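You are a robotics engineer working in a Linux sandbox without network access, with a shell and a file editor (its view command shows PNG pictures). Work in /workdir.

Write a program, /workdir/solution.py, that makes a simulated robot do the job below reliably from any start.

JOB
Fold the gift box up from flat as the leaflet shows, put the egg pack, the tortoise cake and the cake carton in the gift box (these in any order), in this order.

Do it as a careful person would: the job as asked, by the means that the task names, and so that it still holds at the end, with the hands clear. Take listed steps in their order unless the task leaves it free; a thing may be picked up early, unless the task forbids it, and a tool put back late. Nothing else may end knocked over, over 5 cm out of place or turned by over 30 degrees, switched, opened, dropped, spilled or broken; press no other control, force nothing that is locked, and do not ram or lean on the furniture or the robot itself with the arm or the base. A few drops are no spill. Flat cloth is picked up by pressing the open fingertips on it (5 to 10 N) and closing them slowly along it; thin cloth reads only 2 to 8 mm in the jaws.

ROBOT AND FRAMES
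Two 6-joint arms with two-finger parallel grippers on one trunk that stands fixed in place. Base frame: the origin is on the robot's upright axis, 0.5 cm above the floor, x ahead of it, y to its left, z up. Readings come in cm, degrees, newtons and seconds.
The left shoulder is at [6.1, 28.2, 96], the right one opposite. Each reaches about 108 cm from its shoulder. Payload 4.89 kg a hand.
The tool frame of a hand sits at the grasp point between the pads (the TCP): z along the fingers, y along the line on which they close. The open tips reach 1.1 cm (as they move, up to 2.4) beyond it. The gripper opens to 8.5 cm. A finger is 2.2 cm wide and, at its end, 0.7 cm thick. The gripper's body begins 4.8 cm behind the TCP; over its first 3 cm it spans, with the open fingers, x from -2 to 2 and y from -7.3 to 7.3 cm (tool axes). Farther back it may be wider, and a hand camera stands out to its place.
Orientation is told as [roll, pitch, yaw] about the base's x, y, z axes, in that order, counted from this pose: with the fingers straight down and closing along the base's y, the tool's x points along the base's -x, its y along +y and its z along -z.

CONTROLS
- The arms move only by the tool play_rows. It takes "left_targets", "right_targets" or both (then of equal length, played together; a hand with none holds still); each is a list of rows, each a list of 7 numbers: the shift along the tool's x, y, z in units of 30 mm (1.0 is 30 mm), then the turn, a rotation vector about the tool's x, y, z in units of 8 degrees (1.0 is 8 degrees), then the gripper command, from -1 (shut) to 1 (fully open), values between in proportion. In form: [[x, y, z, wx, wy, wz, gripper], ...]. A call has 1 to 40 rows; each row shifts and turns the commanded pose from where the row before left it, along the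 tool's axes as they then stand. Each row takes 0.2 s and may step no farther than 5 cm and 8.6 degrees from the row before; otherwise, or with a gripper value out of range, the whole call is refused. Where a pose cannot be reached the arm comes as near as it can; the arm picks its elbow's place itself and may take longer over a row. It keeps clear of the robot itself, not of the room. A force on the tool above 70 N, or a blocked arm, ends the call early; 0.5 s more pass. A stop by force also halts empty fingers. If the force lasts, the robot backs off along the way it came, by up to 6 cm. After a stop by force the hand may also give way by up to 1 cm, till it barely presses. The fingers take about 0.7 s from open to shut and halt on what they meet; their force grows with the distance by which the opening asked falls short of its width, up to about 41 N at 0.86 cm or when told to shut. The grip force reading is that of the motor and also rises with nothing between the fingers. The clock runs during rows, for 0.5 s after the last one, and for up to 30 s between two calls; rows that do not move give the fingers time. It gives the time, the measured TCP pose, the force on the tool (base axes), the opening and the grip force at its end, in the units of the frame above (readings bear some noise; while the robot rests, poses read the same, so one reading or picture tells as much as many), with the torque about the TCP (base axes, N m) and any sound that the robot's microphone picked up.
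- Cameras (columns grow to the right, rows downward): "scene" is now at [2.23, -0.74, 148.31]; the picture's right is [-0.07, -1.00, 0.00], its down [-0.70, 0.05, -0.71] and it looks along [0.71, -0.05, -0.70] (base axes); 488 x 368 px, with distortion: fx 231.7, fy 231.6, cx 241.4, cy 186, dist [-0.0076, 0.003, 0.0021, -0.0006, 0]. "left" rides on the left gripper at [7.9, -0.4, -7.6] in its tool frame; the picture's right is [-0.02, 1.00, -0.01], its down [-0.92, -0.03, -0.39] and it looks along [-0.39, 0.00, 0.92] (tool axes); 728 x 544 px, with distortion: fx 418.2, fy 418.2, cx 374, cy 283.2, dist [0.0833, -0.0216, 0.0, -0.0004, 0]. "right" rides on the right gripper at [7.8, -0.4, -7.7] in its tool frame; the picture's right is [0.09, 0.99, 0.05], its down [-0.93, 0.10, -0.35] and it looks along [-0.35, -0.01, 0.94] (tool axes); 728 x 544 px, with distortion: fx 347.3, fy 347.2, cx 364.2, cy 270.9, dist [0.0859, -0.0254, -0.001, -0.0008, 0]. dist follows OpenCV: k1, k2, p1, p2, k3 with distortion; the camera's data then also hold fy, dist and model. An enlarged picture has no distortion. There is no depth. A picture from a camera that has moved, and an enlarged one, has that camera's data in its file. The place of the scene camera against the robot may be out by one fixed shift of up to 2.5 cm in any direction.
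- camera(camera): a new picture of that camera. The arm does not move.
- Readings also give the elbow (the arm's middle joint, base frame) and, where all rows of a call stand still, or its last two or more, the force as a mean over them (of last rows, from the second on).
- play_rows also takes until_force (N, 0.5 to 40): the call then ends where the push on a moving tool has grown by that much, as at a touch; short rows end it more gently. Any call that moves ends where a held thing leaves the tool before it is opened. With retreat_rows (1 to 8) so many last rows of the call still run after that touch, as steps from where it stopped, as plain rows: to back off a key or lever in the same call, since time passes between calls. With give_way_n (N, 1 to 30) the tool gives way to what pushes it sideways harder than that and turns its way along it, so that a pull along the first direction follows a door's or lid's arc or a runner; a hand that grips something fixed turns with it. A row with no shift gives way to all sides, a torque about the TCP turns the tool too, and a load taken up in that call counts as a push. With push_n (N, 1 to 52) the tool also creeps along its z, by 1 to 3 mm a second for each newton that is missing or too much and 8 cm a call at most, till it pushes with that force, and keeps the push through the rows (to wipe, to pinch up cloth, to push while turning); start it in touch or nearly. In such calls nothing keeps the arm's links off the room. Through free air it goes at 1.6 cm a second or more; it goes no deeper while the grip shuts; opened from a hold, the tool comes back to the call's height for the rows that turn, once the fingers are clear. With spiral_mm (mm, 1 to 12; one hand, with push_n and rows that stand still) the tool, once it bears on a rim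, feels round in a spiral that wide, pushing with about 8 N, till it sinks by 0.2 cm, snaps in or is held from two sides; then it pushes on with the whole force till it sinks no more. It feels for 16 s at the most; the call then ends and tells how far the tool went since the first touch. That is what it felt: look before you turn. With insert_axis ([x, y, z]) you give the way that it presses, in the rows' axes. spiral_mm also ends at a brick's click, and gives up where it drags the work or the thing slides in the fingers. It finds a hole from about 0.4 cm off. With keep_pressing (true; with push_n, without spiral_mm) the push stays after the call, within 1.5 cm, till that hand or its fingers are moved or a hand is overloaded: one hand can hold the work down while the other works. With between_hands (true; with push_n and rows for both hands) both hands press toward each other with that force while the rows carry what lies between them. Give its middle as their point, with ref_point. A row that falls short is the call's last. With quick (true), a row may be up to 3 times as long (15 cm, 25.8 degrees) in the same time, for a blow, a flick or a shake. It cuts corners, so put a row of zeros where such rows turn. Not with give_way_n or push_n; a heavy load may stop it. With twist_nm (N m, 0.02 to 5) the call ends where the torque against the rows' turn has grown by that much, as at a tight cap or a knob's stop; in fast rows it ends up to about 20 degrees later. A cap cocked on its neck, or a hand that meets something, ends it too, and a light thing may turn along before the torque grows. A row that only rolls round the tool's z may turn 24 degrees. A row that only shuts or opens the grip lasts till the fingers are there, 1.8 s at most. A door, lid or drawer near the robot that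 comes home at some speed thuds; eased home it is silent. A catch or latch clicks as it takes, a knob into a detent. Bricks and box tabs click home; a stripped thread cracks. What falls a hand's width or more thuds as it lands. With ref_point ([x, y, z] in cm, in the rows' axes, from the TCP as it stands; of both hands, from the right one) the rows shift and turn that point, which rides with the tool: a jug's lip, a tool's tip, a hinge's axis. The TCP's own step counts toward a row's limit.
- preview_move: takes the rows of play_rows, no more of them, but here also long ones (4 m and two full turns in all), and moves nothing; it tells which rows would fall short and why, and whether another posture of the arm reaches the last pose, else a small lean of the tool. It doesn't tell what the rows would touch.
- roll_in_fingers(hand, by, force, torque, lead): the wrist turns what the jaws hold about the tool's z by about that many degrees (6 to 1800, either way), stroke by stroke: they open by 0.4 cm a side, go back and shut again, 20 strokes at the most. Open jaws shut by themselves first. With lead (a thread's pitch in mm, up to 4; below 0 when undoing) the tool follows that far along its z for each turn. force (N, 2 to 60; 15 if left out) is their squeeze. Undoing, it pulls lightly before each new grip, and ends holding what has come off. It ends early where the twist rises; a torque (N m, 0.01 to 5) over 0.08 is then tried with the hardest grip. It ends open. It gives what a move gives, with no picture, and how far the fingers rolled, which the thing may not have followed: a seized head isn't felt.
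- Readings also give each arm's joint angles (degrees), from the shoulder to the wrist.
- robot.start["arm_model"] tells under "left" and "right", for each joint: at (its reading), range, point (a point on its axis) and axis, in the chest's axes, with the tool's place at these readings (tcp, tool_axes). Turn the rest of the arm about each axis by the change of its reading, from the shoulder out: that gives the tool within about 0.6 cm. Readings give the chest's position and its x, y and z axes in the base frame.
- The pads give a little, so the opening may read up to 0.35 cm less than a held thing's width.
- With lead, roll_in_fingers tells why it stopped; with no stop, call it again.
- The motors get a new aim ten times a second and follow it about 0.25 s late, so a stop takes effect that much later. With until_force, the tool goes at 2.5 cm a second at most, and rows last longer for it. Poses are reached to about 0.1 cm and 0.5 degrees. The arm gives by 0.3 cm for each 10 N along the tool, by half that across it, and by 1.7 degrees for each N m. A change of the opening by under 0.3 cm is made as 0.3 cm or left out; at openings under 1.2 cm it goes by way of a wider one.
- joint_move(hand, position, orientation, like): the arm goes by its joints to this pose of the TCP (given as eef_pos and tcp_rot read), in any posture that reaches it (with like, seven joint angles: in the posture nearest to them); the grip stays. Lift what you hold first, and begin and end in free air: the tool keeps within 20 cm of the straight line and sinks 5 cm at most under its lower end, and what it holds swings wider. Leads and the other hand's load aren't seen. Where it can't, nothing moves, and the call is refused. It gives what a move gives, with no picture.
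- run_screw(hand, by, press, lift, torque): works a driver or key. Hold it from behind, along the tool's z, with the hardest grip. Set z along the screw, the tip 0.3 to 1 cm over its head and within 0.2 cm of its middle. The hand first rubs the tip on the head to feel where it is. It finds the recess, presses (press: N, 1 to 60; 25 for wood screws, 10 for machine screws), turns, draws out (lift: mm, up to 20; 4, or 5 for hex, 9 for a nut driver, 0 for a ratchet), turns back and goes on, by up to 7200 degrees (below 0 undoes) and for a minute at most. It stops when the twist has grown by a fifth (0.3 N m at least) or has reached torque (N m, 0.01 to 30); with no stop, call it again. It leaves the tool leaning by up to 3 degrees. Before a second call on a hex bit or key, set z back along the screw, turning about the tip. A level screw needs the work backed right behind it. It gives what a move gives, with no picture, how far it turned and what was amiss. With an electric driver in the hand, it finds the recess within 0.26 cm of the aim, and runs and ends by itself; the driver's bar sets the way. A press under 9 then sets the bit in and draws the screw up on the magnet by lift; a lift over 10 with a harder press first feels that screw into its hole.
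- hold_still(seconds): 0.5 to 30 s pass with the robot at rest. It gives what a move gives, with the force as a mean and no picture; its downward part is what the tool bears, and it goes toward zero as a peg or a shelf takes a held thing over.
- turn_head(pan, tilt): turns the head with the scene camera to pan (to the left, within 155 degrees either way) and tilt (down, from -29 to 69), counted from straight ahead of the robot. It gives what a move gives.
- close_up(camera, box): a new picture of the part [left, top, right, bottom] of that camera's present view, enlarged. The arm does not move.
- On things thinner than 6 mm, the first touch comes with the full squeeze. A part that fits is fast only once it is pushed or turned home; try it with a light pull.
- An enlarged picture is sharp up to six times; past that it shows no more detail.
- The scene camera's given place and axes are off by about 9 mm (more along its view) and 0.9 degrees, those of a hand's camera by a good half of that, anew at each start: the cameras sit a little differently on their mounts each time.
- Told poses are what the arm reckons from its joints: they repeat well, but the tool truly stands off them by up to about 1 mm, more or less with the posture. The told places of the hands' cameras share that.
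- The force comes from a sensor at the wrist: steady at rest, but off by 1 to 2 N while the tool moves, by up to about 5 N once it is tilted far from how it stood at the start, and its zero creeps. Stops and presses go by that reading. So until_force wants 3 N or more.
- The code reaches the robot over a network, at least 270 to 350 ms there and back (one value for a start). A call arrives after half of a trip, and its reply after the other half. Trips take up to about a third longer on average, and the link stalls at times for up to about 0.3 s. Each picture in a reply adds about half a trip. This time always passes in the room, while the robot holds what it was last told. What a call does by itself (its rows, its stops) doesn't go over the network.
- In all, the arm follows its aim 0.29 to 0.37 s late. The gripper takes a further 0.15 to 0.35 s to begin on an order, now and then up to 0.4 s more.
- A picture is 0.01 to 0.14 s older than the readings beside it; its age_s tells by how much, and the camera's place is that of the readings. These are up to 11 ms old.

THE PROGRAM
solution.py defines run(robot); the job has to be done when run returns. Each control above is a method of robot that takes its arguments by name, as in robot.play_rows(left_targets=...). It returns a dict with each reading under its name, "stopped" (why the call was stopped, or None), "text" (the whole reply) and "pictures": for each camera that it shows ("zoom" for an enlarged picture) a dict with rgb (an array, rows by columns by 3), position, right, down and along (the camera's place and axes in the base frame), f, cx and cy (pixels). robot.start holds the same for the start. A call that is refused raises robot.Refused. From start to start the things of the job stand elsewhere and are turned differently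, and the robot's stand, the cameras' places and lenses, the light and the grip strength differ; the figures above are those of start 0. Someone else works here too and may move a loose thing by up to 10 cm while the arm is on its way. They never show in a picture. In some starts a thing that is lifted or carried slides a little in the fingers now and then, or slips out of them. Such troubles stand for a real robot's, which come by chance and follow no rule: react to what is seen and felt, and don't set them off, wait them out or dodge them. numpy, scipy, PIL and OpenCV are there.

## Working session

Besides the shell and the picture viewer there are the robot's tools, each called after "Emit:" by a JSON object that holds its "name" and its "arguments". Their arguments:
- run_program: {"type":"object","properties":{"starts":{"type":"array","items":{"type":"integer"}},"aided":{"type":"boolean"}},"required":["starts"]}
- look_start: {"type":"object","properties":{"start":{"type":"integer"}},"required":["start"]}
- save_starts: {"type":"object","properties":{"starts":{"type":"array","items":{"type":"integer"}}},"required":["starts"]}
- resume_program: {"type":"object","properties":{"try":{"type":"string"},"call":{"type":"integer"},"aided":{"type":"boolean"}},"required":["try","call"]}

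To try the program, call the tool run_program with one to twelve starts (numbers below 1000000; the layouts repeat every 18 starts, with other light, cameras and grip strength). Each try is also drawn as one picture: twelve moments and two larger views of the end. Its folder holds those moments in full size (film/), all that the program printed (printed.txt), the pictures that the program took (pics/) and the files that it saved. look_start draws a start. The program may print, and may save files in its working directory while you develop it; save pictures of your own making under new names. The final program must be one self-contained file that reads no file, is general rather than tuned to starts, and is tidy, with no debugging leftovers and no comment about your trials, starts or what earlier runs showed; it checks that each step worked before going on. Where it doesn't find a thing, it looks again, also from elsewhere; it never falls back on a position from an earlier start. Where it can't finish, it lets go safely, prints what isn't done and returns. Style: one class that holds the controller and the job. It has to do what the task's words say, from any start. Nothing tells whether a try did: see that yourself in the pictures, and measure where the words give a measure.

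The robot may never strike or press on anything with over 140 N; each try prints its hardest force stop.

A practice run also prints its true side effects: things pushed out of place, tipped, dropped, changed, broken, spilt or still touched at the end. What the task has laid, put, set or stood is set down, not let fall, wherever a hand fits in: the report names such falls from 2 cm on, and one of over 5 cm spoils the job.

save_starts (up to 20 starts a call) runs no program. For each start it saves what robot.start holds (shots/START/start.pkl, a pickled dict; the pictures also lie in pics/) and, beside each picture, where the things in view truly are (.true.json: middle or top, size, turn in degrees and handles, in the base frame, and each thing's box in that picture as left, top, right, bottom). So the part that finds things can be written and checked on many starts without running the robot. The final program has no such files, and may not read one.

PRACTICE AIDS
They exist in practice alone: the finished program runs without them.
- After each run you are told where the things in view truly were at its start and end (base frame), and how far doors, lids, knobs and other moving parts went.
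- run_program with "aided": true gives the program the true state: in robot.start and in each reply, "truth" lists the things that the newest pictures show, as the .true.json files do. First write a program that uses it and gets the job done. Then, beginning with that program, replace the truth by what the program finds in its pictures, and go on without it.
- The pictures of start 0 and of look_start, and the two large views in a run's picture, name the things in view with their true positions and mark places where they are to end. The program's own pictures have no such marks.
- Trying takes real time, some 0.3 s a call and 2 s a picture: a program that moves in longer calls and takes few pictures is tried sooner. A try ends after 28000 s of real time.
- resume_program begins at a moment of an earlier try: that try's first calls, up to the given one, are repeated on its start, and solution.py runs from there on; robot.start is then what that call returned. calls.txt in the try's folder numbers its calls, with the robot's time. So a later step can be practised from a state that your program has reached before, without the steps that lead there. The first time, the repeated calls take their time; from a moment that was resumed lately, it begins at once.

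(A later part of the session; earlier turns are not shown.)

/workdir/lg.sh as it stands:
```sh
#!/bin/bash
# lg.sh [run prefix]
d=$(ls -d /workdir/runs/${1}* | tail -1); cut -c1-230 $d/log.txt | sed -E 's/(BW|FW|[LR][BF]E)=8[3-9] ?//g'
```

```bash
cd /workdir && cat src/f_pack.py
```

```text
    # ------------------------------------------------------------------ packing

    def pack_sweets(self):
        """Puts the carton and the eggs at the two ends of the box and the cake between them."""
        hand = next((hand for hand in HANDS if self.look_around(hand, 'cake carton') or self.sweets), None)
        if hand is None:
            raise RuntimeError('the sweets were not found')
        near = X * SIDE[hand]
        far_end = [(-near * 4 + Z, tool(0)), (-near * 4 + Z * 9, tool(0))]
        if self.spare_reach(hand, far_end) < 0:
            way = max(range(9), key=lambda way: min(self.spare_reach(hand, far_end, near * way), 2))
            self.slide_box(near * way)
        self.set_opening(hand, 0)
        self.grip_strength = self.reading[hand + '_grasp_force']
        self.set_opening(hand, OPEN)
        self.pack(hand, 'cake carton', -near * ROOM_X)
        self.pack(hand, 'egg pack', near * ROOM_X)
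        self.pack(hand, 'tortoise cake', self.make_room(hand))

    def pack(self, hand, name, goal):
        """Takes one sweet to its place in the box, as often as it takes to see it there."""
        placed = False
        for _ in range(10):
            if not self.locate(hand, name):
                return
            if placed and self.in_box(name):
                self.to_do.remove(name)
                return
            placed = self.hover(hand, name) and self.pick(hand, name) and self.place(hand, name, goal)
            if placed and name != 'tortoise cake':
                self.push_to_end(hand, name, np.sign(goal))

    def foot(self, name):
        """The point of the table under a sweet, in the box frame."""
        return self.to_box(place_of(self.sweets[name])) * [1, 1, 0]

    def expect(self, name, foot):
        self.sweets[name].update(zip('xy', self.to_base(foot)))

    @property
    def packed(self):
        return [name for name in SWEETS if name not in self.to_do]

    def width(self, name):
        return SWEETS[name]['width'] * self.sweets[name]['scale']

    def in_box(self, name):
        return name in self.sweets and (abs(self.foot(name)[:2]) < [ROOM_X - 1.7, WALL_Y - 1.7]).all()

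    def spot(self, name, view, around, span):
        """Looks for a sweet in a picture and notes its pose. Only a narrow search goes into the box."""
        avoid = [(self.to_base(X * x), 8) for x in (-5, 0, 5) if span > ROOM_X]
        if name == 'tortoise cake' and 'egg pack' in self.sweets:
            avoid.append((place_of(self.sweets['egg pack']), 4))
        pose = dict(zip('xyz', self.to_base(around + Z * TRAY_FLOOR)), yaw=0, scale=1)
        turns = range(0, SWEETS[name]['symmetry'], 6)
        pose, score = self.search(name, pose, view, span, turns=turns, scales=(0.93, 1, 1.07), avoid=avoid)
        if name == 'cake carton':
            pose, score = self.search(name, pose, view, 1, turns=range(-5, 6), scales=np.arange(0.86, 1.15, 0.02))
            found = score > 0.82
        else:
            pose, support = self.fit(name, pose, [view], {**PLANAR, 'scale': 0.1}, (0.8, 0.8, 0.45, 0.25))
            found = score > (1 if span > ROOM_X else 0.5) and support > 0.7 and 0.85 < pose['scale'] < 1.15
        if not found or any(np.linalg.norm((place_of(pose) - place)[:2]) < radius for place, radius in avoid):
            return False
        self.sweets[name] = pose
        return True

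    def look_around(self, hand, name):
        """Searches the table on the hand's side of the box, then the box, until the sweet is in view."""
        places = [(self.to_box(self.home) + [SIDE[hand] * x, y, 0], 20)
                  for x, y in ((34, 1), (34, 12), (34, -12), (20, 0), (34, 22), (48, 2))]
        if name in self.sweets:
            places.insert(0, (self.foot(name), 20))
        self.go_to_see(OTHER[hand], *self.lookout(OTHER[hand]))
        for place, span in places + [(0 * X, 8)]:
            self.go_to_see(hand, place + Z * 20, tool(0))
            view = self.picture(hand)
            if name in [other for other in self.to_do if self.spot(other, view, place, span)]:
                return True
        return False

    def look_at_sweet(self, hand, name):
        """Looks from close above where a sweet is expected. Gives how far off it is, or None."""
        expected = self.foot(name)
        for height, axes in ((10, self.grip_axes(hand, name)), (17, tool(0))):
            self.go_to_see(hand, expected + Z * height, axes)
            if self.spot(name, self.picture(hand), expected, 4):
                return np.linalg.norm(self.foot(name) - expected)
        return None

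    def locate(self, hand, name):
        """Looks until two pictures agree on where the sweet is; False if it is nowhere."""
        for _ in range(4):
            off = self.look_at_sweet(hand, name) if name in self.sweets else None
            if off is None and not self.look_around(hand, name):
                return False
            if off is not None and off < 1:
                break
        return True

    def grip_axes(self, hand, name):
        """Fingers across the sweet, with the camera toward the front and away from the box."""
        if name == 'tortoise cake':
            return tool(90 * SIDE[hand])
        middle = 45 * SIDE[hand]
        return tool((self.sweets[name]['yaw'] - self.box['yaw'] - middle) % 180 - 90 + middle)

    def hover(self, hand, name):
        """Lowers the open fingers to just above a sweet and looks again; False if it has been moved."""
        foot, axes, opening = self.foot(name), self.grip_axes(hand, name), self.width(name) + 1.3
        self.travel(hand, foot + Z * 7.5, axes, opening, height=0)
        self.move(hand, (foot + Z * SWEETS[name]['hover'], axes, opening), until_force=4)
        seen = self.spot(name, self.picture(hand), foot, 2) or self.locate(hand, name)
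        return seen and np.linalg.norm(self.foot(name) - foot) < 1

    def pick(self, hand, name):
        """Takes a sweet from above; True if it is held.

        The jaws go to their squeeze in one stroke, as they can bite hard when they stall on a light touch.
        """
        sweet = SWEETS[name]
        foot, axes, width = self.foot(name), self.grip_axes(hand, name), self.width(name)
        self.travel(hand, foot + Z * self.fingertips(hand)[2], axes, width + 1.3, height=0)
        free = self.move(hand, (foot + Z * (sweet['take'] + 1.2), axes, width + 1.3), until_force=4)
        if not free or self.touch(hand, foot + Z * sweet['take']):
            self.rise(hand, self.fingertips(hand)[2] + 0.2)
        if self.fingertips(hand)[2] < max(sweet['take'], 0.3) + 1:
            squeeze = sweet['give'] + FULL_SQUEEZE * sweet['force'] / self.grip_strength
            for further in (0, 0.3, 0.6):
                self.set_opening(hand, width + 0.4)
                self.set_opening(hand, width - squeeze - further)
                if self.reading[hand + '_grasp_force'] > 0.6 * sweet['force']:
                    self.carrying = hand, name
                    return True
        self.release(hand, name)
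        return False

    def carry(self, hand, name, point, axes):
        """Takes the held sweet high over the point."""
        here, old_axes, opening = self.waypoint(hand)
        height = CARRY + SWEETS[name]['leave']
        return self.move_held(hand, name, (at_height(here, height), old_axes, opening),
                              (at_height(point, height), axes, opening), step=2)

    def move_held(self, hand, name, *waypoints, **options):
        """Moves with a sweet. False, and the place noted, if it has slipped out."""
        if self.carrying and not self.move(hand, *waypoints, **options):
            slack = self.reading[hand + '_grasp_force'] < 0.3 * SWEETS[name]['force']
            if slack and 'left the tool' in self.reading['stopped']:
                self.carrying = None
                self.expect(name, self.fingertips(hand))
        return bool(self.carrying)

    def set_down(self, hand, name, point, axes):
        """Lowers the held sweet until the fingertips are at the point; False if it is lost or blocked."""
        if not (self.carry(hand, name, point, axes)
                and self.move_held(hand, name, (point, axes, self.opening[hand]), until_force=4)):
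            return False
        miss = self.fingertips(hand) - point
        return np.linalg.norm(miss[:2]) < 0.8 and miss[2] < 1.6

    def release(self, hand, name):
        self.set_opening(hand, self.width(name) + 0.9)
        self.carrying = None
        self.rise(hand, 9)

    def put_back(self, hand, name):
        self.set_down(hand, name, self.foot(name) + Z * SWEETS[name]['take'], self.grip_axes(hand, name))
        self.release(hand, name)

    def place(self, hand, name, goal):
        """Sets the held sweet down as near to the goal as leaves room for a finger; True if it got there."""
        farthest = ROOM_X - 2.8 - self.width(name) / 2
        spot = np.clip(goal, -farthest, farthest)
        axes = self.grip_axes(hand, name) if name == 'tortoise cake' else tool(0)
        self.carry(hand, name, spot if self.in_box(name) else X * SIDE[hand] * 16, axes)
        self.look_at_box(OTHER[hand])
        for _ in range(2):
            down = self.set_down(hand, name, spot + Z * SWEETS[name]['leave'], axes)
            if self.carrying and self.look_at_box(OTHER[hand], visible=0.75) < 1.2 and down:
                self.release(hand, name)
                self.expect(name, spot)
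                self.sweets[name]['yaw'] = self.box['yaw'] + 90
                return True
        self.put_back(hand, name)
        return False

    def push_to_end(self, hand, name, end):
        """Slides a sweet up to the end wall, where there was no room for a finger."""
        axes, foot, half = tool(90 * SIDE[hand]), self.foot(name), self.width(name) / 2
        behind, way = foot - end * (half + FINGER) + Z * 0.6, end * (ROOM_X - 0.15 - half - foot @ end)
        self.travel(hand, behind - end * 0.7 + Z * 6.5, axes, 2, height=9)
        if self.move(hand, (behind - end * 0.7, axes, 2), until_force=5):
            self.move(hand, (behind + way, axes, 2), step=0.4, until_force=8)
            self.move(hand, (self.waypoint(hand)[0] - end * 0.8, axes, 2))
            self.expect(name, foot + way)
        self.rise(hand, 9)

    def make_room(self, hand):
        """Gives the middle of the gap between the packed sweets, after spreading the fingers in a narrow one."""
        for _ in range(3):
            self.look_at_box(OTHER[hand])
            sides = [-ROOM_X, ROOM_X]
            for name in self.packed:
                self.look_at_sweet(hand, name)
                x = self.foot(name)[0]
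                sides[int(x > 0)] = x - np.sign(x) * self.width(name) / 2
            middle, room = X * np.mean(sides), 2 * ROOM_X - sum(map(self.width, self.packed))
            if np.ptp(sides) > min(room - 0.9, 6.9):
                break
            self.travel(hand, middle + Z * 7, tool(0), 0, height=9)
            self.move(hand, (middle + Z, tool(0), 0), until_force=5)
            if self.fingertips(hand)[2] < 2.4:
                self.set_opening(hand, room - 0.6 - 2 * FINGER_DEPTH)
                self.set_opening(hand, 2)
            self.rise(hand, 9)
        return middle


def run(robot):
    GiftBoxJob(robot).run()
```

```bash
cd /workdir && cat src/a_head.py src/b_init.py src/c_motion.py
```

```text
"""Folds the gift box up from its flat blank and packs the three sweets into it.

Lengths are in cm and angles in degrees. The box frame has its origin on the table under the
middle of the box, X to the right along its long walls, Y away from the robot and Z up.
"""
import re

import cv2
import numpy as np
from scipy.ndimage import gaussian_filter1d
from scipy.optimize import least_squares
from scipy.spatial.transform import Rotation

X, Y, Z = np.eye(3)
FINGERS_DOWN = np.diag([-1.0, 1.0, -1.0])
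SIDE = {'left': -1, 'right': 1, 'front': -1, 'back': 1}
OTHER = {'left': 'right', 'right': 'left'}
HANDS = ('left', 'right')
WALLS = ('front', 'back')

CARD = 0.18        # thickness of the blank
WALL_Y = 6.36      # crease of a long wall
WALL = 5.17        # height of a long wall
EAR_X = 9.35       # crease of an ear
END_X = 9.59       # crease of an outer end wall
OUTER, RIDGE, INNER = 5.2, 0.46, 5.1   # the three strips of an end flap
FLAP = OUTER + RIDGE + INNER
RIDGE_X = END_X - RIDGE / 2
ROOM_X = 9.04      # inner face of a finished end wall
TRAY_FLOOR = 0.45

OPEN = 8.5             # widest opening of the jaws
FULL_SQUEEZE = 1.3     # how far under a thing's width the jaws must be sent to grip with all their strength
FINGER = 1.1           # half the width of a finger
FINGER_DEPTH = 1.25    # its thickness where it meets the side of a sweet
CLEAR = 12             # height at which the fingertips pass over everything
CARRY = 7.3            # height at which a sweet passes over the walls and the other sweets
ARM_SPAN = (17, 80.5)  # usable distance from shoulder to wrist
WRIST_TO_TIPS, WRIST_ASIDE, WRIST_LINK = 26.6, 13.3, 10.0

CREASE_SECONDS = 6                     # a fold that is held springs back less
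FIRM, LIGHT = 33, 15                   # newtons with which the box is held down
ARM_GIVE = 0.05                        # how far the arm's aim sinks for each newton of a push
PLANAR = {'x': 3, 'y': 3, 'yaw': 8}    # leeway of a thing's pose in a fit

# Nominal width, the turn after which it looks the same, the grip force and how much the sweet gives
# under it, and how low the fingertips go to hover over the sweet, to take it and to leave it in the box.
SWEETS = {
    'cake carton': {'width': 5.0, 'symmetry': 360, 'force': 10, 'give': 0, 'hover': 5.3, 'take': 1.7, 'leave': 1.35},
    'egg pack': {'width': 5.05, 'symmetry': 180, 'force': 10, 'give': 0.11, 'hover': 7, 'take': 1.6, 'leave': 1.25},
    'tortoise cake': {'width': 5.2, 'symmetry': 1, 'force': 3, 'give': 0.7, 'hover': 4, 'take': -0.15, 'leave': 0.35},
}


def turn(axis, degrees):
    return Rotation.from_rotvec(axis * np.radians(degrees)).as_matrix()


def ray(first, second, degrees):
    """The direction that lies so many degrees from first toward second."""
    return first * np.cos(np.radians(degrees)) + second * np.sin(np.radians(degrees))


def at_height(point, height):
    return np.array([point[0], point[1], height])


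def tool(yaw, lean=0.0, toward=X):
    """Tool axes in the box frame. At yaw 0 the fingers close along X and the camera is in front."""
    return turn(np.cross(Z, toward), lean) @ turn(Z, yaw + 90) @ FINGERS_DOWN


def overhang(opening):
    """How far the fingertips reach beyond the TCP."""
    return np.sqrt(5.715 ** 2 - (opening / 2 - 0.55) ** 2) - 3.28


def box_shape(pose, eye):
    """The panels of the box at the crease angles in pose, each by its face that is toward the eye."""
    def panel(origin, u, v, outline):
        normal = u[[1, 2, 0]] * v[[2, 0, 1]] - u[[2, 0, 1]] * v[[1, 2, 0]]
        face = origin + normal * np.sign((eye - origin) @ normal) * CARD / 2
        return face + np.array(outline) @ np.array([u, v])

    def strip(length, near, far):
        return [(-near, 0), (near, 0), (far, length), (-far, length)]

    middle = Z * CARD / 2
    ear = [(0, 0.2), (5.5, 0.25), (5.95, 0.7), (5.95, 3.55), (3.5, 4.82), (0, 5.08)]
    parts = [panel(middle - Y * WALL_Y, X, Y, strip(2 * WALL_Y, END_X, END_X))]
    for wall in WALLS:
        out = Y * SIDE[wall]
        crease, up, inward = middle + out * WALL_Y, ray(out, Z, pose[wall]), ray(out, Z, pose[wall] + 90)
        parts.append(panel(crease, X, up, strip(WALL, EAR_X, EAR_X)))
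        for end in HANDS:
            along = X * SIDE[end]
            parts.append(panel(crease + along * EAR_X, ray(along, inward, pose[end, wall]), up, ear))
    for end in HANDS:
        crease, angle = middle + X * SIDE[end] * END_X, 0
        for name, length, near, far in (('outer', OUTER, 6.47, 6.47), ('ridge', RIDGE, 6.1, 6.1),
                                        ('inner', INNER, 6.1, 5.85)):
            angle += pose[end, name]
            up = ray(X * SIDE[end], Z, angle)
            parts.append(panel(crease, Y, up, strip(length, near, far)))
            crease = crease + up * length
    return parts


def turned_body(x, profile):
    """Points on an upright body of revolution, given as (radius, height) pairs."""
    around = np.radians(np.arange(0, 360, 15))
    return np.array([(x + r * np.cos(a), r * np.sin(a), z) for r, z in profile for a in around])


EGG = [(2.13 * np.cos(a), 3.0 + 2.5 * np.sin(a)) for a in np.radians(np.arange(-15, 90, 14))]
EGGS = [turned_body(-2.3, EGG), turned_body(2.3, EGG)]
CAKE = [turned_body(0, [(2.5, 0.3), (2.6, 0.9), (2.45, 1.6), (2.1, 2.2), (1.6, 2.55)])]
LID = np.array([(-3.5, 2.2, 3.7), (3.5, 2.2, 3.7), (-3.5, -2.2, 3.7), (3.5, -2.2, 3.7)])
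LID_WORDS = {'BUTTER': (56, 139, 383, 200), 'CAKE': (411, 139, 644, 200),     # left, top, right, bottom in 0.1 mm
             'baked': (132, 295, 281, 335), 'today': (295, 295, 436, 346),
             '60': (464, 295, 521, 335), 'g': (536, 303, 568, 346)}

# The convex parts of each thing that the cameras look for.
SHAPES = {
    'gift box': box_shape,
    'cake carton': lambda pose, eye: [LID],
    'egg pack': lambda pose, eye: EGGS,
    'tortoise cake': lambda pose, eye: CAKE,
}


def draw(outlines, size):
    """A mask with the convex hull of each outline filled in."""
    mask = np.zeros(size, np.float32)
    for outline in outlines:
        corners = np.round(np.clip(outline, -4000, 4000) * 8).astype(np.int32)
        cv2.fillConvexPoly(mask, cv2.convexHull(corners), 1, shift=3)
    return mask


def outline_directions(image, weak):
    """Edge strength and direction as a doubled-angle vector, saturating above a weak contrast."""
    image = np.atleast_3d(cv2.GaussianBlur(image, (0, 0), 0.8))
    gy, gx = np.gradient(image, axis=(0, 1))
    total = (gx * gx + gy * gy).sum(-1) + weak ** 2
    return np.dstack([(gx * gx - gy * gy).sum(-1) / total, (2 * gx * gy).sum(-1) / total])


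def redness(log_rgb):
    return np.clip((log_rgb[..., 0] - log_rgb[..., 1] - 0.52) / 0.26, 0, 1)


def red_matcher(plan, seen):
    """A function that scores each place in a plan view for a red thing with the given outlines."""
    features = np.dstack([outline_directions(plan, 0.06), redness(plan)]) * seen[..., None]

    def scores(outlines, size):
        mask = draw(outlines, size)
        edges, ring = outline_directions(mask, 0.3), cv2.dilate(mask, np.ones((9, 9))) - mask
        template = [edges / np.linalg.norm(edges, axis=-1).sum(), mask / mask.sum() - 0.7 * ring / ring.sum()]
        return cv2.matchTemplate(features, np.dstack(template), cv2.TM_CCORR)
    return scores


def print_matcher(plan, seen):
    """The same for the words on the carton's lid, whose outline hardly shows against the tray."""
    ink = np.minimum(cv2.morphologyEx(plan[..., 1], cv2.MORPH_BLACKHAT, np.ones((7, 7))), 0.6)
    ink = cv2.GaussianBlur(ink * seen, (0, 0), 0.7)
    words = np.zeros((440, 700), np.float32)
    for word, (left, top, right, bottom) in LID_WORDS.items():
        written = cv2.putText(np.zeros((120, 500), np.uint8), word, (10, 80), cv2.FONT_HERSHEY_SIMPLEX, 3, 255, 11)
        x, y, width, height = cv2.boundingRect(written)
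        words[top:bottom, left:right] = cv2.resize(written[y:y + height, x:x + width], (right - left, bottom - top))
    words = cv2.GaussianBlur(words, (0, 0), 8)

    def scores(outlines, size):
        onto_lid = cv2.getAffineTransform(np.float32([(0, 0), (700, 0), (0, 440)]), np.float32(outlines[0][:3]))
        lid, template = draw(outlines, size), cv2.warpAffine(words, onto_lid, size)
        template -= lid * template.sum() / lid.sum()
        agreement, total, squares = (cv2.matchTemplate(image, weights, cv2.TM_CCORR) for image, weights in (
            (ink, template / np.linalg.norm(template)), (ink, lid), (ink * ink, lid)))
        return agreement / np.sqrt(squares - total ** 2 / lid.sum() + 0.5)
    return scores


def tell_apart(log_rgb, thing, ground):
    """From -1 to 1, whether each pixel is more like those marked as ground or as the thing."""
    features = np.dstack([log_rgb, np.ones(thing.shape)])
    samples = [features[marked] / np.sqrt(marked.sum() + 1) for marked in (thing, ground)]
    weights = np.linalg.lstsq(np.vstack(samples), np.r_[samples[0][:, 3], -samples[1][:, 3]], rcond=None)[0]
    return np.clip(2 * features @ weights, -1, 1)


def place_of(pose):
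    return np.array([pose['x'], pose['y'], pose['z']])


class GiftBoxJob:
    """The controller and the job. A step that cannot be done raises RuntimeError."""

    def __init__(self, robot):
        self.robot = robot
        self.reading = robot.start
        self.mounts = {(camera, i): 0.0 for camera in ('scene',) + HANDS for i in range(6)}
        self.box = {'x': 0.0, 'y': 0.0, 'z': 0.0, 'yaw': -90.0, 'scale': 1.0, 'front': 0.0, 'back': 0.0}
        self.box.update({(end, part): 0.0 for end in HANDS for part in WALLS + ('outer', 'ridge', 'inner')})
        self.sweets = {}
        self.aim = {hand: self.measured(hand) for hand in HANDS}
        self.opening = {hand: min(self.reading[hand + '_grip_width'], OPEN) for hand in HANDS}
        self.home = None
        self.pressing = None
        self.carrying = None
        self.grip_strength = None
        self.clicks = 0
        self.to_do = ['gift box'] + list(SWEETS)

    def run(self):
        try:
            self.find_blank()
            self.calibrate()
            self.fold_box()
            self.pack_sweets()
        except (RuntimeError, self.robot.Refused) as trouble:
            print(f'Stopped: {trouble}')
        self.let_go()
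        for name in self.to_do:
            print('Not done:', 'folding the gift box' if name == 'gift box' else f'putting the {name} in the box')

    def let_go(self):
        """Puts back whatever is still held and takes both hands clear."""
        if self.carrying:
            self.put_back(*self.carrying)
        for hand in HANDS:
            self.rise(hand, 24)

    # ------------------------------------------------------------------ moving

    @property
    def frame(self):
        return turn(Z, self.box['yaw'])

    def to_base(self, point):
        return place_of(self.box) + self.frame @ point

    def to_box(self, point):
        return (point - place_of(self.box)) @ self.frame

    def measured(self, hand):
        turned = Rotation.from_euler('xyz', self.reading[hand + '_tcp_rot'], degrees=True)
        return np.array(self.reading[hand + '_eef_pos'], float), turned.as_matrix() @ FINGERS_DOWN

    def waypoint(self, hand, pose=None):
        """The hand's aim, or another TCP pose, as (fingertips, axes, opening) in the box frame."""
        tcp, axes = pose or self.aim[hand]
        opening = self.opening[hand]
        return self.to_box(tcp + axes[:, 2] * overhang(opening)), self.frame.T @ axes, opening

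    def fingertips(self, hand):
        return self.waypoint(hand, self.measured(hand))[0]

    def force(self, hand):
        return np.array(self.reading[hand + '_contact_force']) @ self.frame

    def listen(self, reply):
        self.clicks += str(reply.get('heard')).count('click')
        return reply

    def spare_reach(self, hand, poses, shift=0):
        """The reach that is left at the worst of the poses; below 0 where one is too far or too near."""
        base = np.add(self.reading['chest position'], [6, -42 * SIDE[hand], 0])
        spare = []
        for point, axes in poses:
            fingers = self.frame @ axes[:, 2]
            wrist = self.to_base(point + shift) - fingers * WRIST_TO_TIPS - base
            out = np.sqrt(max(wrist[:2] @ wrist[:2] - WRIST_ASIDE ** 2, 0))
            bearing = np.arctan2(wrist[1], wrist[0]) - SIDE[hand] * np.arctan2(WRIST_ASIDE, out)
            link = np.array([-fingers[2], fingers @ ray(X, Y, np.degrees(bearing))])
            span = np.linalg.norm([out, wrist[2]] - WRIST_LINK * link / np.linalg.norm(link))
            spare += [ARM_SPAN[1] - span, span - ARM_SPAN[0]]
        return min(spare)

    def move(self, hand, *waypoints, step=4.5, restarts=3, **options):
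        """Goes straight through (fingertips, axes, opening) waypoints. False if the hand was stopped.

        It goes on after a stop that only concerns the hand holding the box down, or card sliding out of the jaws.
        """
        rows, aims = [], []
        (tcp, axes), opening = self.aim[hand], self.opening[hand]
        for index, (point, box_axes, new_opening) in enumerate(waypoints):
            new_axes, new_opening = self.frame @ box_axes, np.clip(new_opening, 0, OPEN)
            shift = self.to_base(point) - new_axes[:, 2] * overhang(new_opening) - tcp
            spin = Rotation.from_matrix(axes.T @ new_axes).as_rotvec()
            count = int(max(np.linalg.norm(shift) / step, np.degrees(np.linalg.norm(spin)) / 8.4) * 0.999) + 1
            for opening in np.linspace(opening, new_opening, count + 1)[1:]:
                rows.append([*shift @ axes / count / 3, *np.degrees(spin) / count / 8, 2 * opening / OPEN - 1])
                tcp, axes = tcp + shift / count, axes @ Rotation.from_rotvec(spin / count).as_matrix()
                aims.append(((tcp, axes), opening, index))
        for first in range(0, len(rows), 40):
            targets = np.array(rows[first:first + 40]).tolist()
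            self.reading = self.listen(self.robot.play_rows(**{hand + '_targets': targets}, **options))
            stopped = self.reading['stopped'] or ''
            played = min([len(targets), *map(int, re.findall(r'in row (\d+)', stopped))])
            self.aim[hand], self.opening[hand], index = aims[first + played - 1]
            if stopped or 'out of reach' in self.reading['text']:
                self.aim[hand] = self.measured(hand)
            if stopped:
                holder = OTHER[hand] in (self.pressing or ()) and f'({OTHER[hand]} hand)' in stopped
                holder = holder and 'other arm' not in stopped
                if holder and restarts:
                    self.press(*self.pressing)
                harmless = holder or 'left the tool' in stopped and not self.carrying
                return harmless and restarts > 0 and self.move(
                    hand, *waypoints[index:], step=step, restarts=restarts - 1, **options)
        return True

    def press(self, hand, newtons):
        """Presses straight down from a touch, and keeps on until the hand moves."""
        here = self.waypoint(hand)
        down = (-Z @ here[1]).tolist()
        self.move(hand, *[here] * 5, restarts=0, push_n=newtons, keep_pressing=True, insert_axis=down)
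        tcp, axes = self.measured(hand)
        self.aim[hand], self.pressing = (tcp - Z * ARM_GIVE * self.force(hand)[2], axes), (hand, newtons)

    def travel(self, hand, point, axes, opening, height=CLEAR, leeway=1.0):
        """Goes up, over and down to within leeway of a place in free air."""
        if self.pressing and self.pressing[0] == hand:
            self.pressing = None
        here, old_axes, old_opening = self.waypoint(hand)
        top = max(here[2], point[2], height)
        goal = (point, axes, opening)
        path = [(at_height(here, top), old_axes, old_opening), (at_height(point, top), axes, opening), goal]
        for _ in range(3):
            if not self.move(hand, *path):
                raise RuntimeError(f'the {hand} arm was held up: {self.reading["stopped"]}')
            reached, reached_axes, _ = self.waypoint(hand, self.measured(hand))
            if np.linalg.norm(reached - point) < 0.2 and abs(reached_axes - axes).max() < 0.02:
                return
            self.aim[hand], path = self.measured(hand), [goal]
        if np.linalg.norm(reached - point) > leeway:
            raise RuntimeError(f'the {hand} hand cannot reach its work')

    def rise(self, hand, height):
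        point, axes, opening = self.waypoint(hand)
        self.move(hand, (at_height(point, max(height, point[2])), axes, opening), step=2.5)

    def touch(self, hand, point, newtons=4):
        """Goes slowly toward the point; True if the hand met something on the way."""
        _, axes, opening = self.waypoint(hand)
        return not self.move(hand, (point, axes, opening), step=0.3, until_force=newtons)

    def set_opening(self, hand, opening):
        point, axes, _ = self.waypoint(hand)
        self.move(hand, *[(point, axes, opening)] * 4)

    def wait(self, seconds):
        self.reading = self.listen(self.robot.hold_still(seconds=seconds))
```

```bash
cd /workdir && cat src/z_dbg.py; for s in 2711 2705 1813 1815; do echo == $s; ./lg.sh 060_start$s | awk '/make_room@/{f=1} f' | cut -c1-200 | head -60; done
```

```text
# ---- debug wrapper
import pickle, time, sys
def fmt(v, n=2): return '(' + ','.join(f'{x:.{n}f}' for x in v) + ')'
STD = set(pickle.load(open('/workdir/shots/0/start.pkl', 'rb'))) | {'truth'}
VERBOSE = []
class Spy:
    def __init__(s, robot): s.r = robot; s.start = robot.start; s.Refused = robot.Refused; s.truth = {}; s.n = 0; s.log = open('log.txt', 'w'); s.t = 0
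    def say(s, *a): print(f'{s.n:3d} {s.t:4.0f}', *a, file=s.log, flush=True)
    def __getattr__(s, name):
        def call(**kw):
            r = getattr(s.r, name)(**kw); s.n += 1; s.t = r.get('t', s.t)
            for t in r.get('truth', []): s.truth[t['name']] = t
            if r.get('stopped') and 'as was asked' not in r['stopped']: s.say('!! STOP', r['stopped'][:150])
            for k, v in r.items():
                if k not in STD and not any(w in k for w in ('mean force', 'joints allow', 'still pressing', 'stopped in row', 'taken', 'stops so far')): s.say('!!', k, str(v)[:260])
            for l in r['text'].split('\n'):
                if l.strip() and l.split(':')[0] not in r and name != 'camera': s.say('!! text', l[:200])
            return r
        return call
    def hinges(s):
        return ' '.join(''.join(w[0] for w in n.split()[2:]).upper() + f"={t['now']:.0f}" for n, t in sorted(s.truth.items()) if 'now' in t and 'gift' in n and abs(t['now']) > 0.5)
class Dbg(GiftBoxJob):
    def err(s, name, p):
        t = s.robot.truth.get(name)
        if not t: return f"at {fmt(place_of(p))} {p['yaw']:.1f}"
        return f"err={fmt((place_of(p) - [*t['centre'][:2], t['foot_top_z'][0]]) @ s.frame)} yaw{(p['yaw'] - t['yaw'] + 90) % 180 - 90:+.1f}"
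    def fit(s, name, pose, views, free, *a):
        p, q = super().fit(name, pose, views, free, *a)
        s.robot.say('     fit', name, views[0]['camera'], s.err(name, p), f'q={q:.2f}', ' '.join(f"{k if isinstance(k, str) else k[1]}={p[k]:.2f}" for k in free if k not in ('x', 'y', 'z', 'yaw')))
        return p, q
    def search(s, name, *a, **k):
        p, q = super().search(name, *a, **k); s.robot.say('     search', name, f'{q:.2f}'); return p, q
    def picture(s, camera, *a):
        v = super().picture(camera, *a); s.save(f'pic{s.robot.n}', {k: x for k, x in v.items() if k != 'colour'}); return v
    def save(s, tag, view=None):
        pickle.dump(({k: v for k, v in s.__dict__.items() if k not in ('robot', 'reading')}, view, s.robot.truth), open(tag + '.pkl', 'wb'))
    def set_opening(s, hand, opening):
        a = s.reading[hand + '_grip_width'], s.reading[hand + '_grasp_force']
        super().set_opening(hand, opening); s.robot.say('     grip', a, f'ask {opening:.2f}', s.reading[hand + '_grip_width'], s.reading[hand + '_grasp_force'], 'tips', fmt(s.fingertips(hand)))
    def move(s, hand, *w, **k):
        r = super().move(hand, *w, **k); d = s.fingertips(hand) - s.waypoint(hand)[0]
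        if sys._getframe(1).f_code.co_name in VERBOSE: s.robot.say('       mv', fmt(s.fingertips(hand), 1), 'w', s.reading[hand + '_grip_width'], s.reading[hand + '_grasp_force'], 'F', fmt(s.force(hand), 0), s.robot.hinges() if 'gift box' in s.to_do else '')
        if (np.linalg.norm(d) > 0.6 or np.linalg.norm(s.force(hand)) > 20) and 'push_n' not in k: s.robot.say('!! off', hand, sys._getframe(1).f_code.co_name, 'aim', fmt(s.waypoint(hand)[0], 1), 'by', fmt(d, 1), 'F', fmt(s.force(hand), 0))
        return r
    def things(s):
        return ' '.join(f"{n[:3]}{fmt(s.to_box(np.array([*t['centre'][:2], t['foot_top_z'][0]])), 1)}y{(t['yaw'] - s.box['yaw']) % 180:.0f}t{t['tilt']}" for n, t in s.robot.truth.items() if n in SWEETS)
def traced(name):
    f = getattr(GiftBoxJob, name)
    def g(s, *a, **k):
        s.save(f'at{s.robot.n}'); n = s.robot.n
        r = f(s, *a, **k)
        s.robot.say(f'{name}@{n}', *[x for x in a if isinstance(x, str)], '->', r if not isinstance(r, float) else round(r, 1), '|', s.robot.hinges() if 'gift box' in s.to_do or name.endswith('sweets') else s.things())
        return r
    setattr(Dbg, name, g)
for _n in 'calibrate pin slide_box lift_edge fold_wall fold_ears raise_end roll_in squeeze_end lock_end pack_sweets locate hover pick place put_back push_to_end make_room wait'.split():
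    if hasattr(GiftBoxJob, _n): traced(_n)
def restore(job, path, n):
    job.__dict__.update(pickle.load(open(f'/workdir/runs/{path}/at{n}.pkl', 'rb'))[0]); job.robot.n = n
def run(robot):
    Dbg(Spy(robot)).run()
== 2711
242  561 make_room@236 left -> [0.19538733 0.         0.        ] | egg(-6.3,-0.4,0.2)y91t1 tor(-35.8,3.6,0.4)y20t0 cak(6.5,-0.1,0.2)y90t0
245  566      search tortoise cake 1.69
245  566      fit tortoise cake left err=(-0.01,-0.14,0.08) yaw+76.4 q=0.92 scale=1.01
245  566 locate@242 left tortoise cake -> True | egg(-6.3,-0.4,0.2)y91t1 tor(-35.8,3.6,0.4)y20t0 cak(6.5,-0.1,0.2)y90t0
248  572      search tortoise cake 1.61
248  572      fit tortoise cake left err=(-0.05,-0.14,0.08) yaw+74.2 q=0.88 scale=1.00
248  572 hover@245 left tortoise cake -> True | egg(-6.3,-0.4,0.2)y91t1 tor(-35.8,3.6,0.4)y20t0 cak(6.5,-0.1,0.2)y90t0
253  581      grip (6.52, 0.0) ask 5.61 5.63 0.1 tips (-35.94,3.47,0.54)
254  584      grip (5.63, 0.1) ask 4.37 4.28 28.1 tips (-35.95,3.46,0.52)
254  584 pick@248 left tortoise cake -> True | egg(-6.3,-0.4,0.2)y91t1 tor(-35.8,3.5,0.4)y20t0 cak(6.5,-0.1,0.2)y90t0
255  585 !! STOP stopped in row 1 (left hand): the held thing left the tool; the commanded pose is now the measured one
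257  586      fit gift box right err=(0.08,-0.03,0.03) yaw+0.3 q=0.96 
258  589      grip (4.48, 2.6) ask 6.11 6.16 0.0 tips (-35.92,3.48,1.21)
259  591 put_back@257 left tortoise cake -> None | egg(-6.3,-0.4,0.2)y91t1 tor(-35.8,3.5,0.4)y20t0 cak(6.6,-0.1,0.2)y90t0
259  591 place@254 left tortoise cake -> False | egg(-6.3,-0.4,0.2)y91t1 tor(-35.8,3.5,0.4)y20t0 cak(6.6,-0.1,0.2)y90t0
261  592      search tortoise cake 1.62
261  592      fit tortoise cake left err=(-0.01,-0.10,0.08) yaw+74.2 q=0.85 scale=0.98
261  592 locate@259 left tortoise cake -> True | egg(-6.3,-0.4,0.2)y91t1 tor(-35.8,3.5,0.4)y20t0 cak(6.6,-0.1,0.2)y90t0
264  597      search tortoise cake 1.54
264  597      fit tortoise cake left err=(-0.08,-0.08,0.08) yaw+76.0 q=0.89 scale=0.97
264  597 hover@261 left tortoise cake -> True | egg(-6.3,-0.4,0.2)y91t1 tor(-35.8,3.5,0.4)y20t0 cak(6.6,-0.1,0.2)y90t0
269  606      grip (6.35, 0.1) ask 5.42 5.44 0.0 tips (-35.86,3.48,0.51)
270  608      grip (5.44, 0.0) ask 4.18 4.28 9.7 tips (-35.87,3.49,0.55)
270  608 pick@264 left tortoise cake -> True | egg(-6.3,-0.4,0.2)y91t1 tor(-35.8,3.5,0.4)y20t0 cak(6.6,-0.1,0.2)y90t0
271  610 !! STOP stopped in row 2 (left hand): the held thing left the tool; the commanded pose is now the measured one
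273  612      fit gift box right err=(0.10,-0.03,0.03) yaw+0.3 q=0.94 
277  624      fit gift box right err=(0.07,-0.05,0.03) yaw+0.5 q=0.56 
278  626      grip (4.19, 0.0) ask 5.92 5.99 0.0 tips (0.24,-0.06,0.41)
279  628 place@270 left tortoise cake -> True | egg(-6.3,-0.3,0.2)y91t1 tor(-35.8,3.0,0.4)y18t0 cak(6.6,-0.1,0.2)y90t0
281  630      search tortoise cake 0.94
281  630      fit tortoise cake left err=(34.57,-5.72,0.08) yaw+80.5 q=0.27 scale=0.94
283  634      search tortoise cake 0.91
283  634      fit tortoise cake left err=(35.40,-5.89,0.08) yaw+77.1 q=0.37 scale=1.03
286  638      search tortoise cake 0.49
286  638      fit tortoise cake left err=(36.70,5.08,0.08) yaw+77.4 q=0.43 scale=0.95
288  642      search tortoise cake 1.68
288  642      fit tortoise cake left err=(0.07,-0.16,0.08) yaw+77.2 q=0.82 scale=0.98
290  646      search tortoise cake 1.62
290  646      fit tortoise cake left err=(-0.04,-0.10,0.08) yaw+75.7 q=0.80 scale=0.96
290  646 locate@279 left tortoise cake -> True | egg(-6.3,-0.3,0.2)y91t1 tor(-35.8,3.0,0.4)y18t0 cak(6.6,-0.1,0.2)y90t0
293  651      search tortoise cake 1.54
293  651      fit tortoise cake left err=(-0.05,-0.08,0.08) yaw+78.3 q=0.76 scale=0.95
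293  651 hover@290 left tortoise cake -> True | egg(-6.3,-0.3,0.2)y91t1 tor(-35.8,3.0,0.4)y18t0 cak(6.6,-0.1,0.2)y90t0
298  660      grip (6.32, 0.0) ask 5.33 5.33 0.1 tips (-35.79,2.86,0.53)
299  662      grip (5.33, 0.1) ask 4.09 4.25 2.4 tips (-35.79,2.84,0.51)
299  662 pick@293 left tortoise cake -> True | egg(-6.3,-0.3,0.2)y91t1 tor(-35.8,2.9,0.4)y18t0 cak(6.6,-0.1,0.2)y90t0
302  667      fit gift box right err=(0.08,-0.02,0.03) yaw+0.2 q=0.98 
306  676      fit gift box right err=(0.09,-0.10,0.03) yaw+1.0 q=0.58 
307  679      grip (4.25, 3.3) ask 5.83 5.8 0.0 tips (0.19,0.09,0.32)
308  681 place@299 left tortoise cake -> True | egg(-6.3,-0.2,0.2)y90t0 tor(0.2,0.1,0.2)y13t0 cak(6.5,-0.1,0.2)y89t0
310  682      search tortoise cake 1.34
310  682      fit tortoise cake left err=(-0.10,0.02,0.28) yaw+80.5 q=0.85 scale=0.96
310  682 locate@308 left tortoise cake -> True | egg(-6.3,-0.2,0.2)y90t0 tor(0.2,0.1,0.2)y13t0 cak(6.5,-0.1,0.2)y89t0
310  682 pack_sweets@178 -> None | LBE=90 LFE=90 LIW=90 LOW=90 LWT=89 RBE=90 RFE=90 RIW=91 ROW=90 RWT=88
== 2705
240  571 make_room@234 left -> [-0.05117648 -0.         -0.        ] | egg(-6.3,0.1,0.2)y87t0 tor(-34.0,4.0,0.4)y30t0 cak(6.3,-0.4,0.2)y90t0
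242  575      search tortoise cake 1.59
242  575      fit tortoise cake left err=(0.04,0.01,0.04) yaw+74.5 q=0.81 scale=0.95
242  575 locate@240 left tortoise cake -> True | egg(-6.3,0.1,0.2)y87t0 tor(-34.0,4.0,0.4)y30t0 cak(6.3,-0.4,0.2)y90t0
245  580      search tortoise cake 1.53
245  580      fit tortoise cake left err=(0.10,-0.02,0.04) yaw+75.4 q=0.89 scale=0.95
245  580 hover@242 left tortoise cake -> True | egg(-6.3,0.1,0.2)y87t0 tor(-34.0,4.0,0.4)y30t0 cak(6.3,-0.4,0.2)y90t0
250  589      grip (6.24, 0.1) ask 5.33 5.32 0.0 tips (-33.90,3.93,0.64)
251  591      grip (5.32, 0.0) ask 4.10 4.11 0.0 tips (-33.90,3.93,0.66)
252  593      grip (4.11, 0.0) ask 5.33 5.32 0.0 tips (-33.90,3.92,0.65)
253  595      grip (5.32, 0.0) ask 3.80 3.84 0.0 tips (-33.89,3.93,0.61)
254  596      grip (3.84, 0.0) ask 5.33 5.32 0.0 tips (-33.88,3.93,0.67)
255  598      grip (5.32, 0.0) ask 3.50 3.52 0.2 tips (-33.89,3.92,0.61)
256  600      grip (3.52, 0.2) ask 5.83 5.85 0.1 tips (-33.88,3.91,0.61)
257  602 pick@245 left tortoise cake -> False | egg(-6.3,0.1,0.2)y87t0 tor(-37.1,3.7,0.4)y29t0 cak(6.3,-0.4,0.2)y90t0
259  604      search tortoise cake 1.61
259  604      fit tortoise cake left err=(0.10,0.02,0.04) yaw+75.2 q=0.88 scale=0.95
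261  606      search tortoise cake 1.62
261  606      fit tortoise cake left err=(0.10,0.02,0.04) yaw+75.3 q=0.87 scale=0.95
261  606 locate@257 left tortoise cake -> True | egg(-6.3,0.1,0.2)y87t0 tor(-37.1,3.7,0.4)y29t0 cak(6.3,-0.4,0.2)y90t0
264  611      search tortoise cake 1.55
264  611      fit tortoise cake left err=(0.14,-0.00,0.04) yaw+75.9 q=0.88 scale=0.94
264  611 hover@261 left tortoise cake -> True | egg(-6.3,0.1,0.2)y87t0 tor(-37.1,3.7,0.4)y29t0 cak(6.3,-0.4,0.2)y90t0
269  620      grip (6.24, 0.1) ask 5.31 5.32 0.0 tips (-36.95,3.67,0.62)
270  623 !! STOP stopped in row 4 (left hand): the held thing left the tool; the commanded pose is now the measured one
271  625      grip (5.32, 0.0) ask 4.07 3.72 20.6 tips (-36.99,3.68,0.72)
271  625 pick@264 left tortoise cake -> True | egg(-6.3,0.1,0.2)y87t0 tor(-37.2,3.7,0.4)y28t0 cak(6.3,-0.4,0.2)y90t0
272  626 !! STOP stopped in row 1 (left hand): the held thing left the tool; the commanded pose is now the measured one
274  628      fit gift box right err=(0.10,0.09,-0.01) yaw+0.2 q=0.99 
278  640      fit gift box right err=(0.11,0.08,-0.01) yaw+0.2 q=0.63 
279  642      grip (4.2, 2.1) ask 5.81 5.85 0.1 tips (-0.13,-0.06,0.29)
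280  644 place@271 left tortoise cake -> True | egg(-6.4,0.1,0.2)y87t0 tor(-0.3,-0.1,0.2)y28t0 cak(6.3,-0.4,0.2)y90t0
282  645      search tortoise cake 1.15
282  645      fit tortoise cake left err=(0.11,0.18,0.24) yaw+77.8 q=0.79 scale=0.92
282  645 locate@280 left tortoise cake -> True | egg(-6.4,0.1,0.2)y87t0 tor(-0.3,-0.1,0.2)y28t0 cak(6.3,-0.4,0.2)y90t0
282  645 pack_sweets@176 -> None | LBE=90 LFE=90 LIW=90 LOW=90 LWT=89 RBE=90 RFE=90 RIW=90 ROW=90 RWT=89
== 1813
253  588 make_room@247 left -> [0.05919015 0.         0.        ] | egg(-6.3,-0.0,0.2)y90t0 tor(-38.5,-1.5,0.5)y96t0 cak(6.2,0.0,0.2)y90t0
255  592      search tortoise cake 1.55
255  592      fit tortoise cake left err=(0.13,0.02,-0.01) yaw+0.3 q=0.83 scale=1.08
255  592 locate@253 left tortoise cake -> True | egg(-6.3,-0.0,0.2)y90t0 tor(-38.5,-1.5,0.5)y96t0 cak(6.2,0.0,0.2)y90t0
258  598      search tortoise cake 1.53
258  598      fit tortoise cake left err=(0.11,0.01,-0.01) yaw+0.3 q=0.85 scale=1.07
258  598 hover@255 left tortoise cake -> True | egg(-6.3,-0.0,0.2)y90t0 tor(-38.5,-1.5,0.5)y96t0 cak(6.2,0.0,0.2)y90t0
263  607      grip (6.9, 0.0) ask 5.95 5.93 0.0 tips (-38.33,-1.42,0.54)
264  608      grip (5.93, 0.0) ask 4.71 4.72 0.0 tips (-38.32,-1.42,0.63)
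265  610      grip (4.72, 0.0) ask 5.95 5.93 0.0 tips (-38.32,-1.44,0.57)
266  612      grip (5.93, 0.0) ask 4.41 4.45 0.0 tips (-38.34,-1.42,0.57)
267  614      grip (4.45, 0.0) ask 5.95 5.93 0.1 tips (-38.30,-1.45,0.55)
268  616      grip (5.93, 0.1) ask 4.11 4.13 0.1 tips (-38.30,-1.42,0.53)
269  617      grip (4.13, 0.1) ask 6.45 6.44 0.1 tips (-38.32,-1.43,0.60)
270  619 pick@258 left tortoise cake -> False | egg(-6.3,-0.0,0.2)y90t0 tor(-35.4,-1.4,0.5)y98t0 cak(6.2,0.0,0.2)y90t0
272  621      search tortoise cake 1.56
272  621      fit tortoise cake left err=(0.17,-0.02,-0.01) yaw-0.9 q=0.83 scale=1.08
274  623      search tortoise cake 1.56
274  623      fit tortoise cake left err=(0.20,-0.04,-0.01) yaw-0.4 q=0.77 scale=1.09
274  623 locate@270 left tortoise cake -> True | egg(-6.3,-0.0,0.2)y90t0 tor(-35.4,-1.4,0.5)y98t0 cak(6.2,0.0,0.2)y90t0
277  627      search tortoise cake 1.52
277  627      fit tortoise cake left err=(0.18,-0.03,-0.01) yaw-2.2 q=0.90 scale=1.08
277  627 hover@274 left tortoise cake -> True | egg(-6.3,-0.0,0.2)y90t0 tor(-35.4,-1.4,0.5)y98t0 cak(6.2,0.0,0.2)y90t0
282  637      grip (6.86, 0.0) ask 6.00 6.01 0.1 tips (-35.33,-1.43,0.53)
283  640      grip (6.01, 0.1) ask 4.76 4.72 3.6 tips (-35.34,-1.45,0.56)
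283  640 pick@277 left tortoise cake -> True | egg(-6.3,-0.0,0.2)y90t0 tor(-35.4,-1.5,0.5)y99t0 cak(6.2,0.0,0.2)y90t0
286  645      fit gift box right err=(0.08,0.05,0.04) yaw-0.2 q=0.99 
290  654      fit gift box right err=(0.14,0.05,0.04) yaw-0.2 q=0.64 
291  657      grip (4.72, 4.3) ask 6.50 6.44 0.0 tips (-0.03,-0.04,0.29)
292  658 place@283 left tortoise cake -> True | egg(-6.4,-0.0,0.2)y90t0 tor(-0.2,-0.6,0.2)y100t0 cak(6.1,0.0,0.2)y90t0
294  661      search tortoise cake 1.48
294  661      fit tortoise cake left err=(0.04,0.03,0.29) yaw-3.1 q=0.79 scale=1.05
294  661 locate@292 left tortoise cake -> True | egg(-6.4,-0.0,0.2)y90t0 tor(-0.2,-0.6,0.2)y100t0 cak(6.1,0.0,0.2)y90t0
294  661 pack_sweets@188 -> None | LBE=90 LFE=90 LIW=90 LOW=90 LWT=89 RBE=90 RFE=90 RIW=90 ROW=90 RWT=89
== 1815
265  641 make_room@259 left -> [0.39546181 0.         0.        ] | egg(-5.9,0.4,0.1)y84t0 tor(-27.4,-8.7,0.4)y79t0 cak(6.1,0.0,0.1)y90t0
267  645      search tortoise cake 1.59
267  645      fit tortoise cake left err=(0.25,0.02,0.01) yaw+20.2 q=0.93 scale=0.98
267  645 locate@265 left tortoise cake -> True | egg(-5.9,0.4,0.1)y84t0 tor(-27.4,-8.7,0.4)y79t0 cak(6.1,0.0,0.1)y90t0
270  651      search tortoise cake 1.49
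270  651      fit tortoise cake left err=(0.27,0.02,0.01) yaw+20.4 q=0.90 scale=0.97
270  651 hover@267 left tortoise cake -> True | egg(-5.9,0.4,0.1)y84t0 tor(-27.4,-8.7,0.4)y79t0 cak(6.1,0.0,0.1)y90t0
275  661      grip (6.4, 0.1) ask 5.47 5.53 0.0 tips (-27.24,-8.66,0.55)
276  662      grip (5.53, 0.0) ask 4.20 4.2 0.1 tips (-27.21,-8.69,0.55)
277  664      grip (4.2, 0.1) ask 5.47 5.53 0.1 tips (-27.19,-8.70,0.57)
278  666      grip (5.53, 0.1) ask 3.90 3.92 0.1 tips (-27.21,-8.69,0.50)
279  668      grip (3.92, 0.1) ask 5.47 5.53 0.1 tips (-27.21,-8.69,0.56)
280  670      grip (5.53, 0.1) ask 3.60 3.6 0.0 tips (-27.23,-8.70,0.54)
281  672      grip (3.6, 0.0) ask 5.97 6.0 0.0 tips (-27.21,-8.72,0.55)
282  674 pick@270 left tortoise cake -> False | egg(-5.9,0.4,0.1)y84t0 tor(-24.5,-8.8,0.4)y82t0 cak(6.1,0.0,0.1)y90t0
284  676      search tortoise cake 1.57
284  676      fit tortoise cake left err=(0.21,-0.05,0.01) yaw+17.7 q=0.98 scale=0.98
286  678      search tortoise cake 1.63
286  678      fit tortoise cake left err=(0.26,-0.08,0.01) yaw+17.3 q=0.89 scale=0.99
286  678 locate@282 left tortoise cake -> True | egg(-5.9,0.4,0.1)y84t0 tor(-24.5,-8.8,0.4)y82t0 cak(6.1,0.0,0.1)y90t0
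289  683      search tortoise cake 1.52
289  683      fit tortoise cake left err=(0.26,-0.08,0.01) yaw+17.8 q=0.86 scale=0.98
289  683 hover@286 left tortoise cake -> True | egg(-5.9,0.4,0.1)y84t0 tor(-24.5,-8.8,0.4)y82t0 cak(6.1,0.0,0.1)y90t0
294  693      grip (6.45, 0.0) ask 5.50 5.55 0.1 tips (-24.23,-8.90,0.54)
295  695      grip (5.55, 0.1) ask 4.24 4.35 2.3 tips (-24.25,-8.89,0.50)
295  695 pick@289 left tortoise cake -> True | egg(-5.9,0.4,0.1)y84t0 tor(-24.4,-8.9,0.4)y82t0 cak(6.1,0.0,0.1)y90t0
298  700      fit gift box right err=(0.13,0.02,0.06) yaw+0.6 q=0.86 
302  709      fit gift box right err=(0.18,0.07,0.06) yaw+0.5 q=0.58 
303  712      grip (4.35, 2.5) ask 6.00 6.08 1.0 tips (0.26,-0.13,0.22)
304  714 place@295 left tortoise cake -> True | egg(-6.0,0.4,0.1)y85t0 tor(0.1,-0.7,0.1)y79t0 cak(6.1,-0.0,0.1)y91t0
307  717      search tortoise cake 1.38
307  717      fit tortoise cake left err=(0.07,0.01,0.31) yaw+23.9 q=0.80 scale=0.96
307  717 locate@304 left tortoise cake -> True | egg(-6.0,0.4,0.1)y85t0 tor(0.1,-0.7,0.1)y79t0 cak(6.1,-0.0,0.1)y91t0
307  717 pack_sweets@193 -> None | BW=90 LBE=90 LFE=90 LIW=90 LOW=90 LWT=89 RBE=90 RFE=90 RIW=91 ROW=90 RWT=89
```

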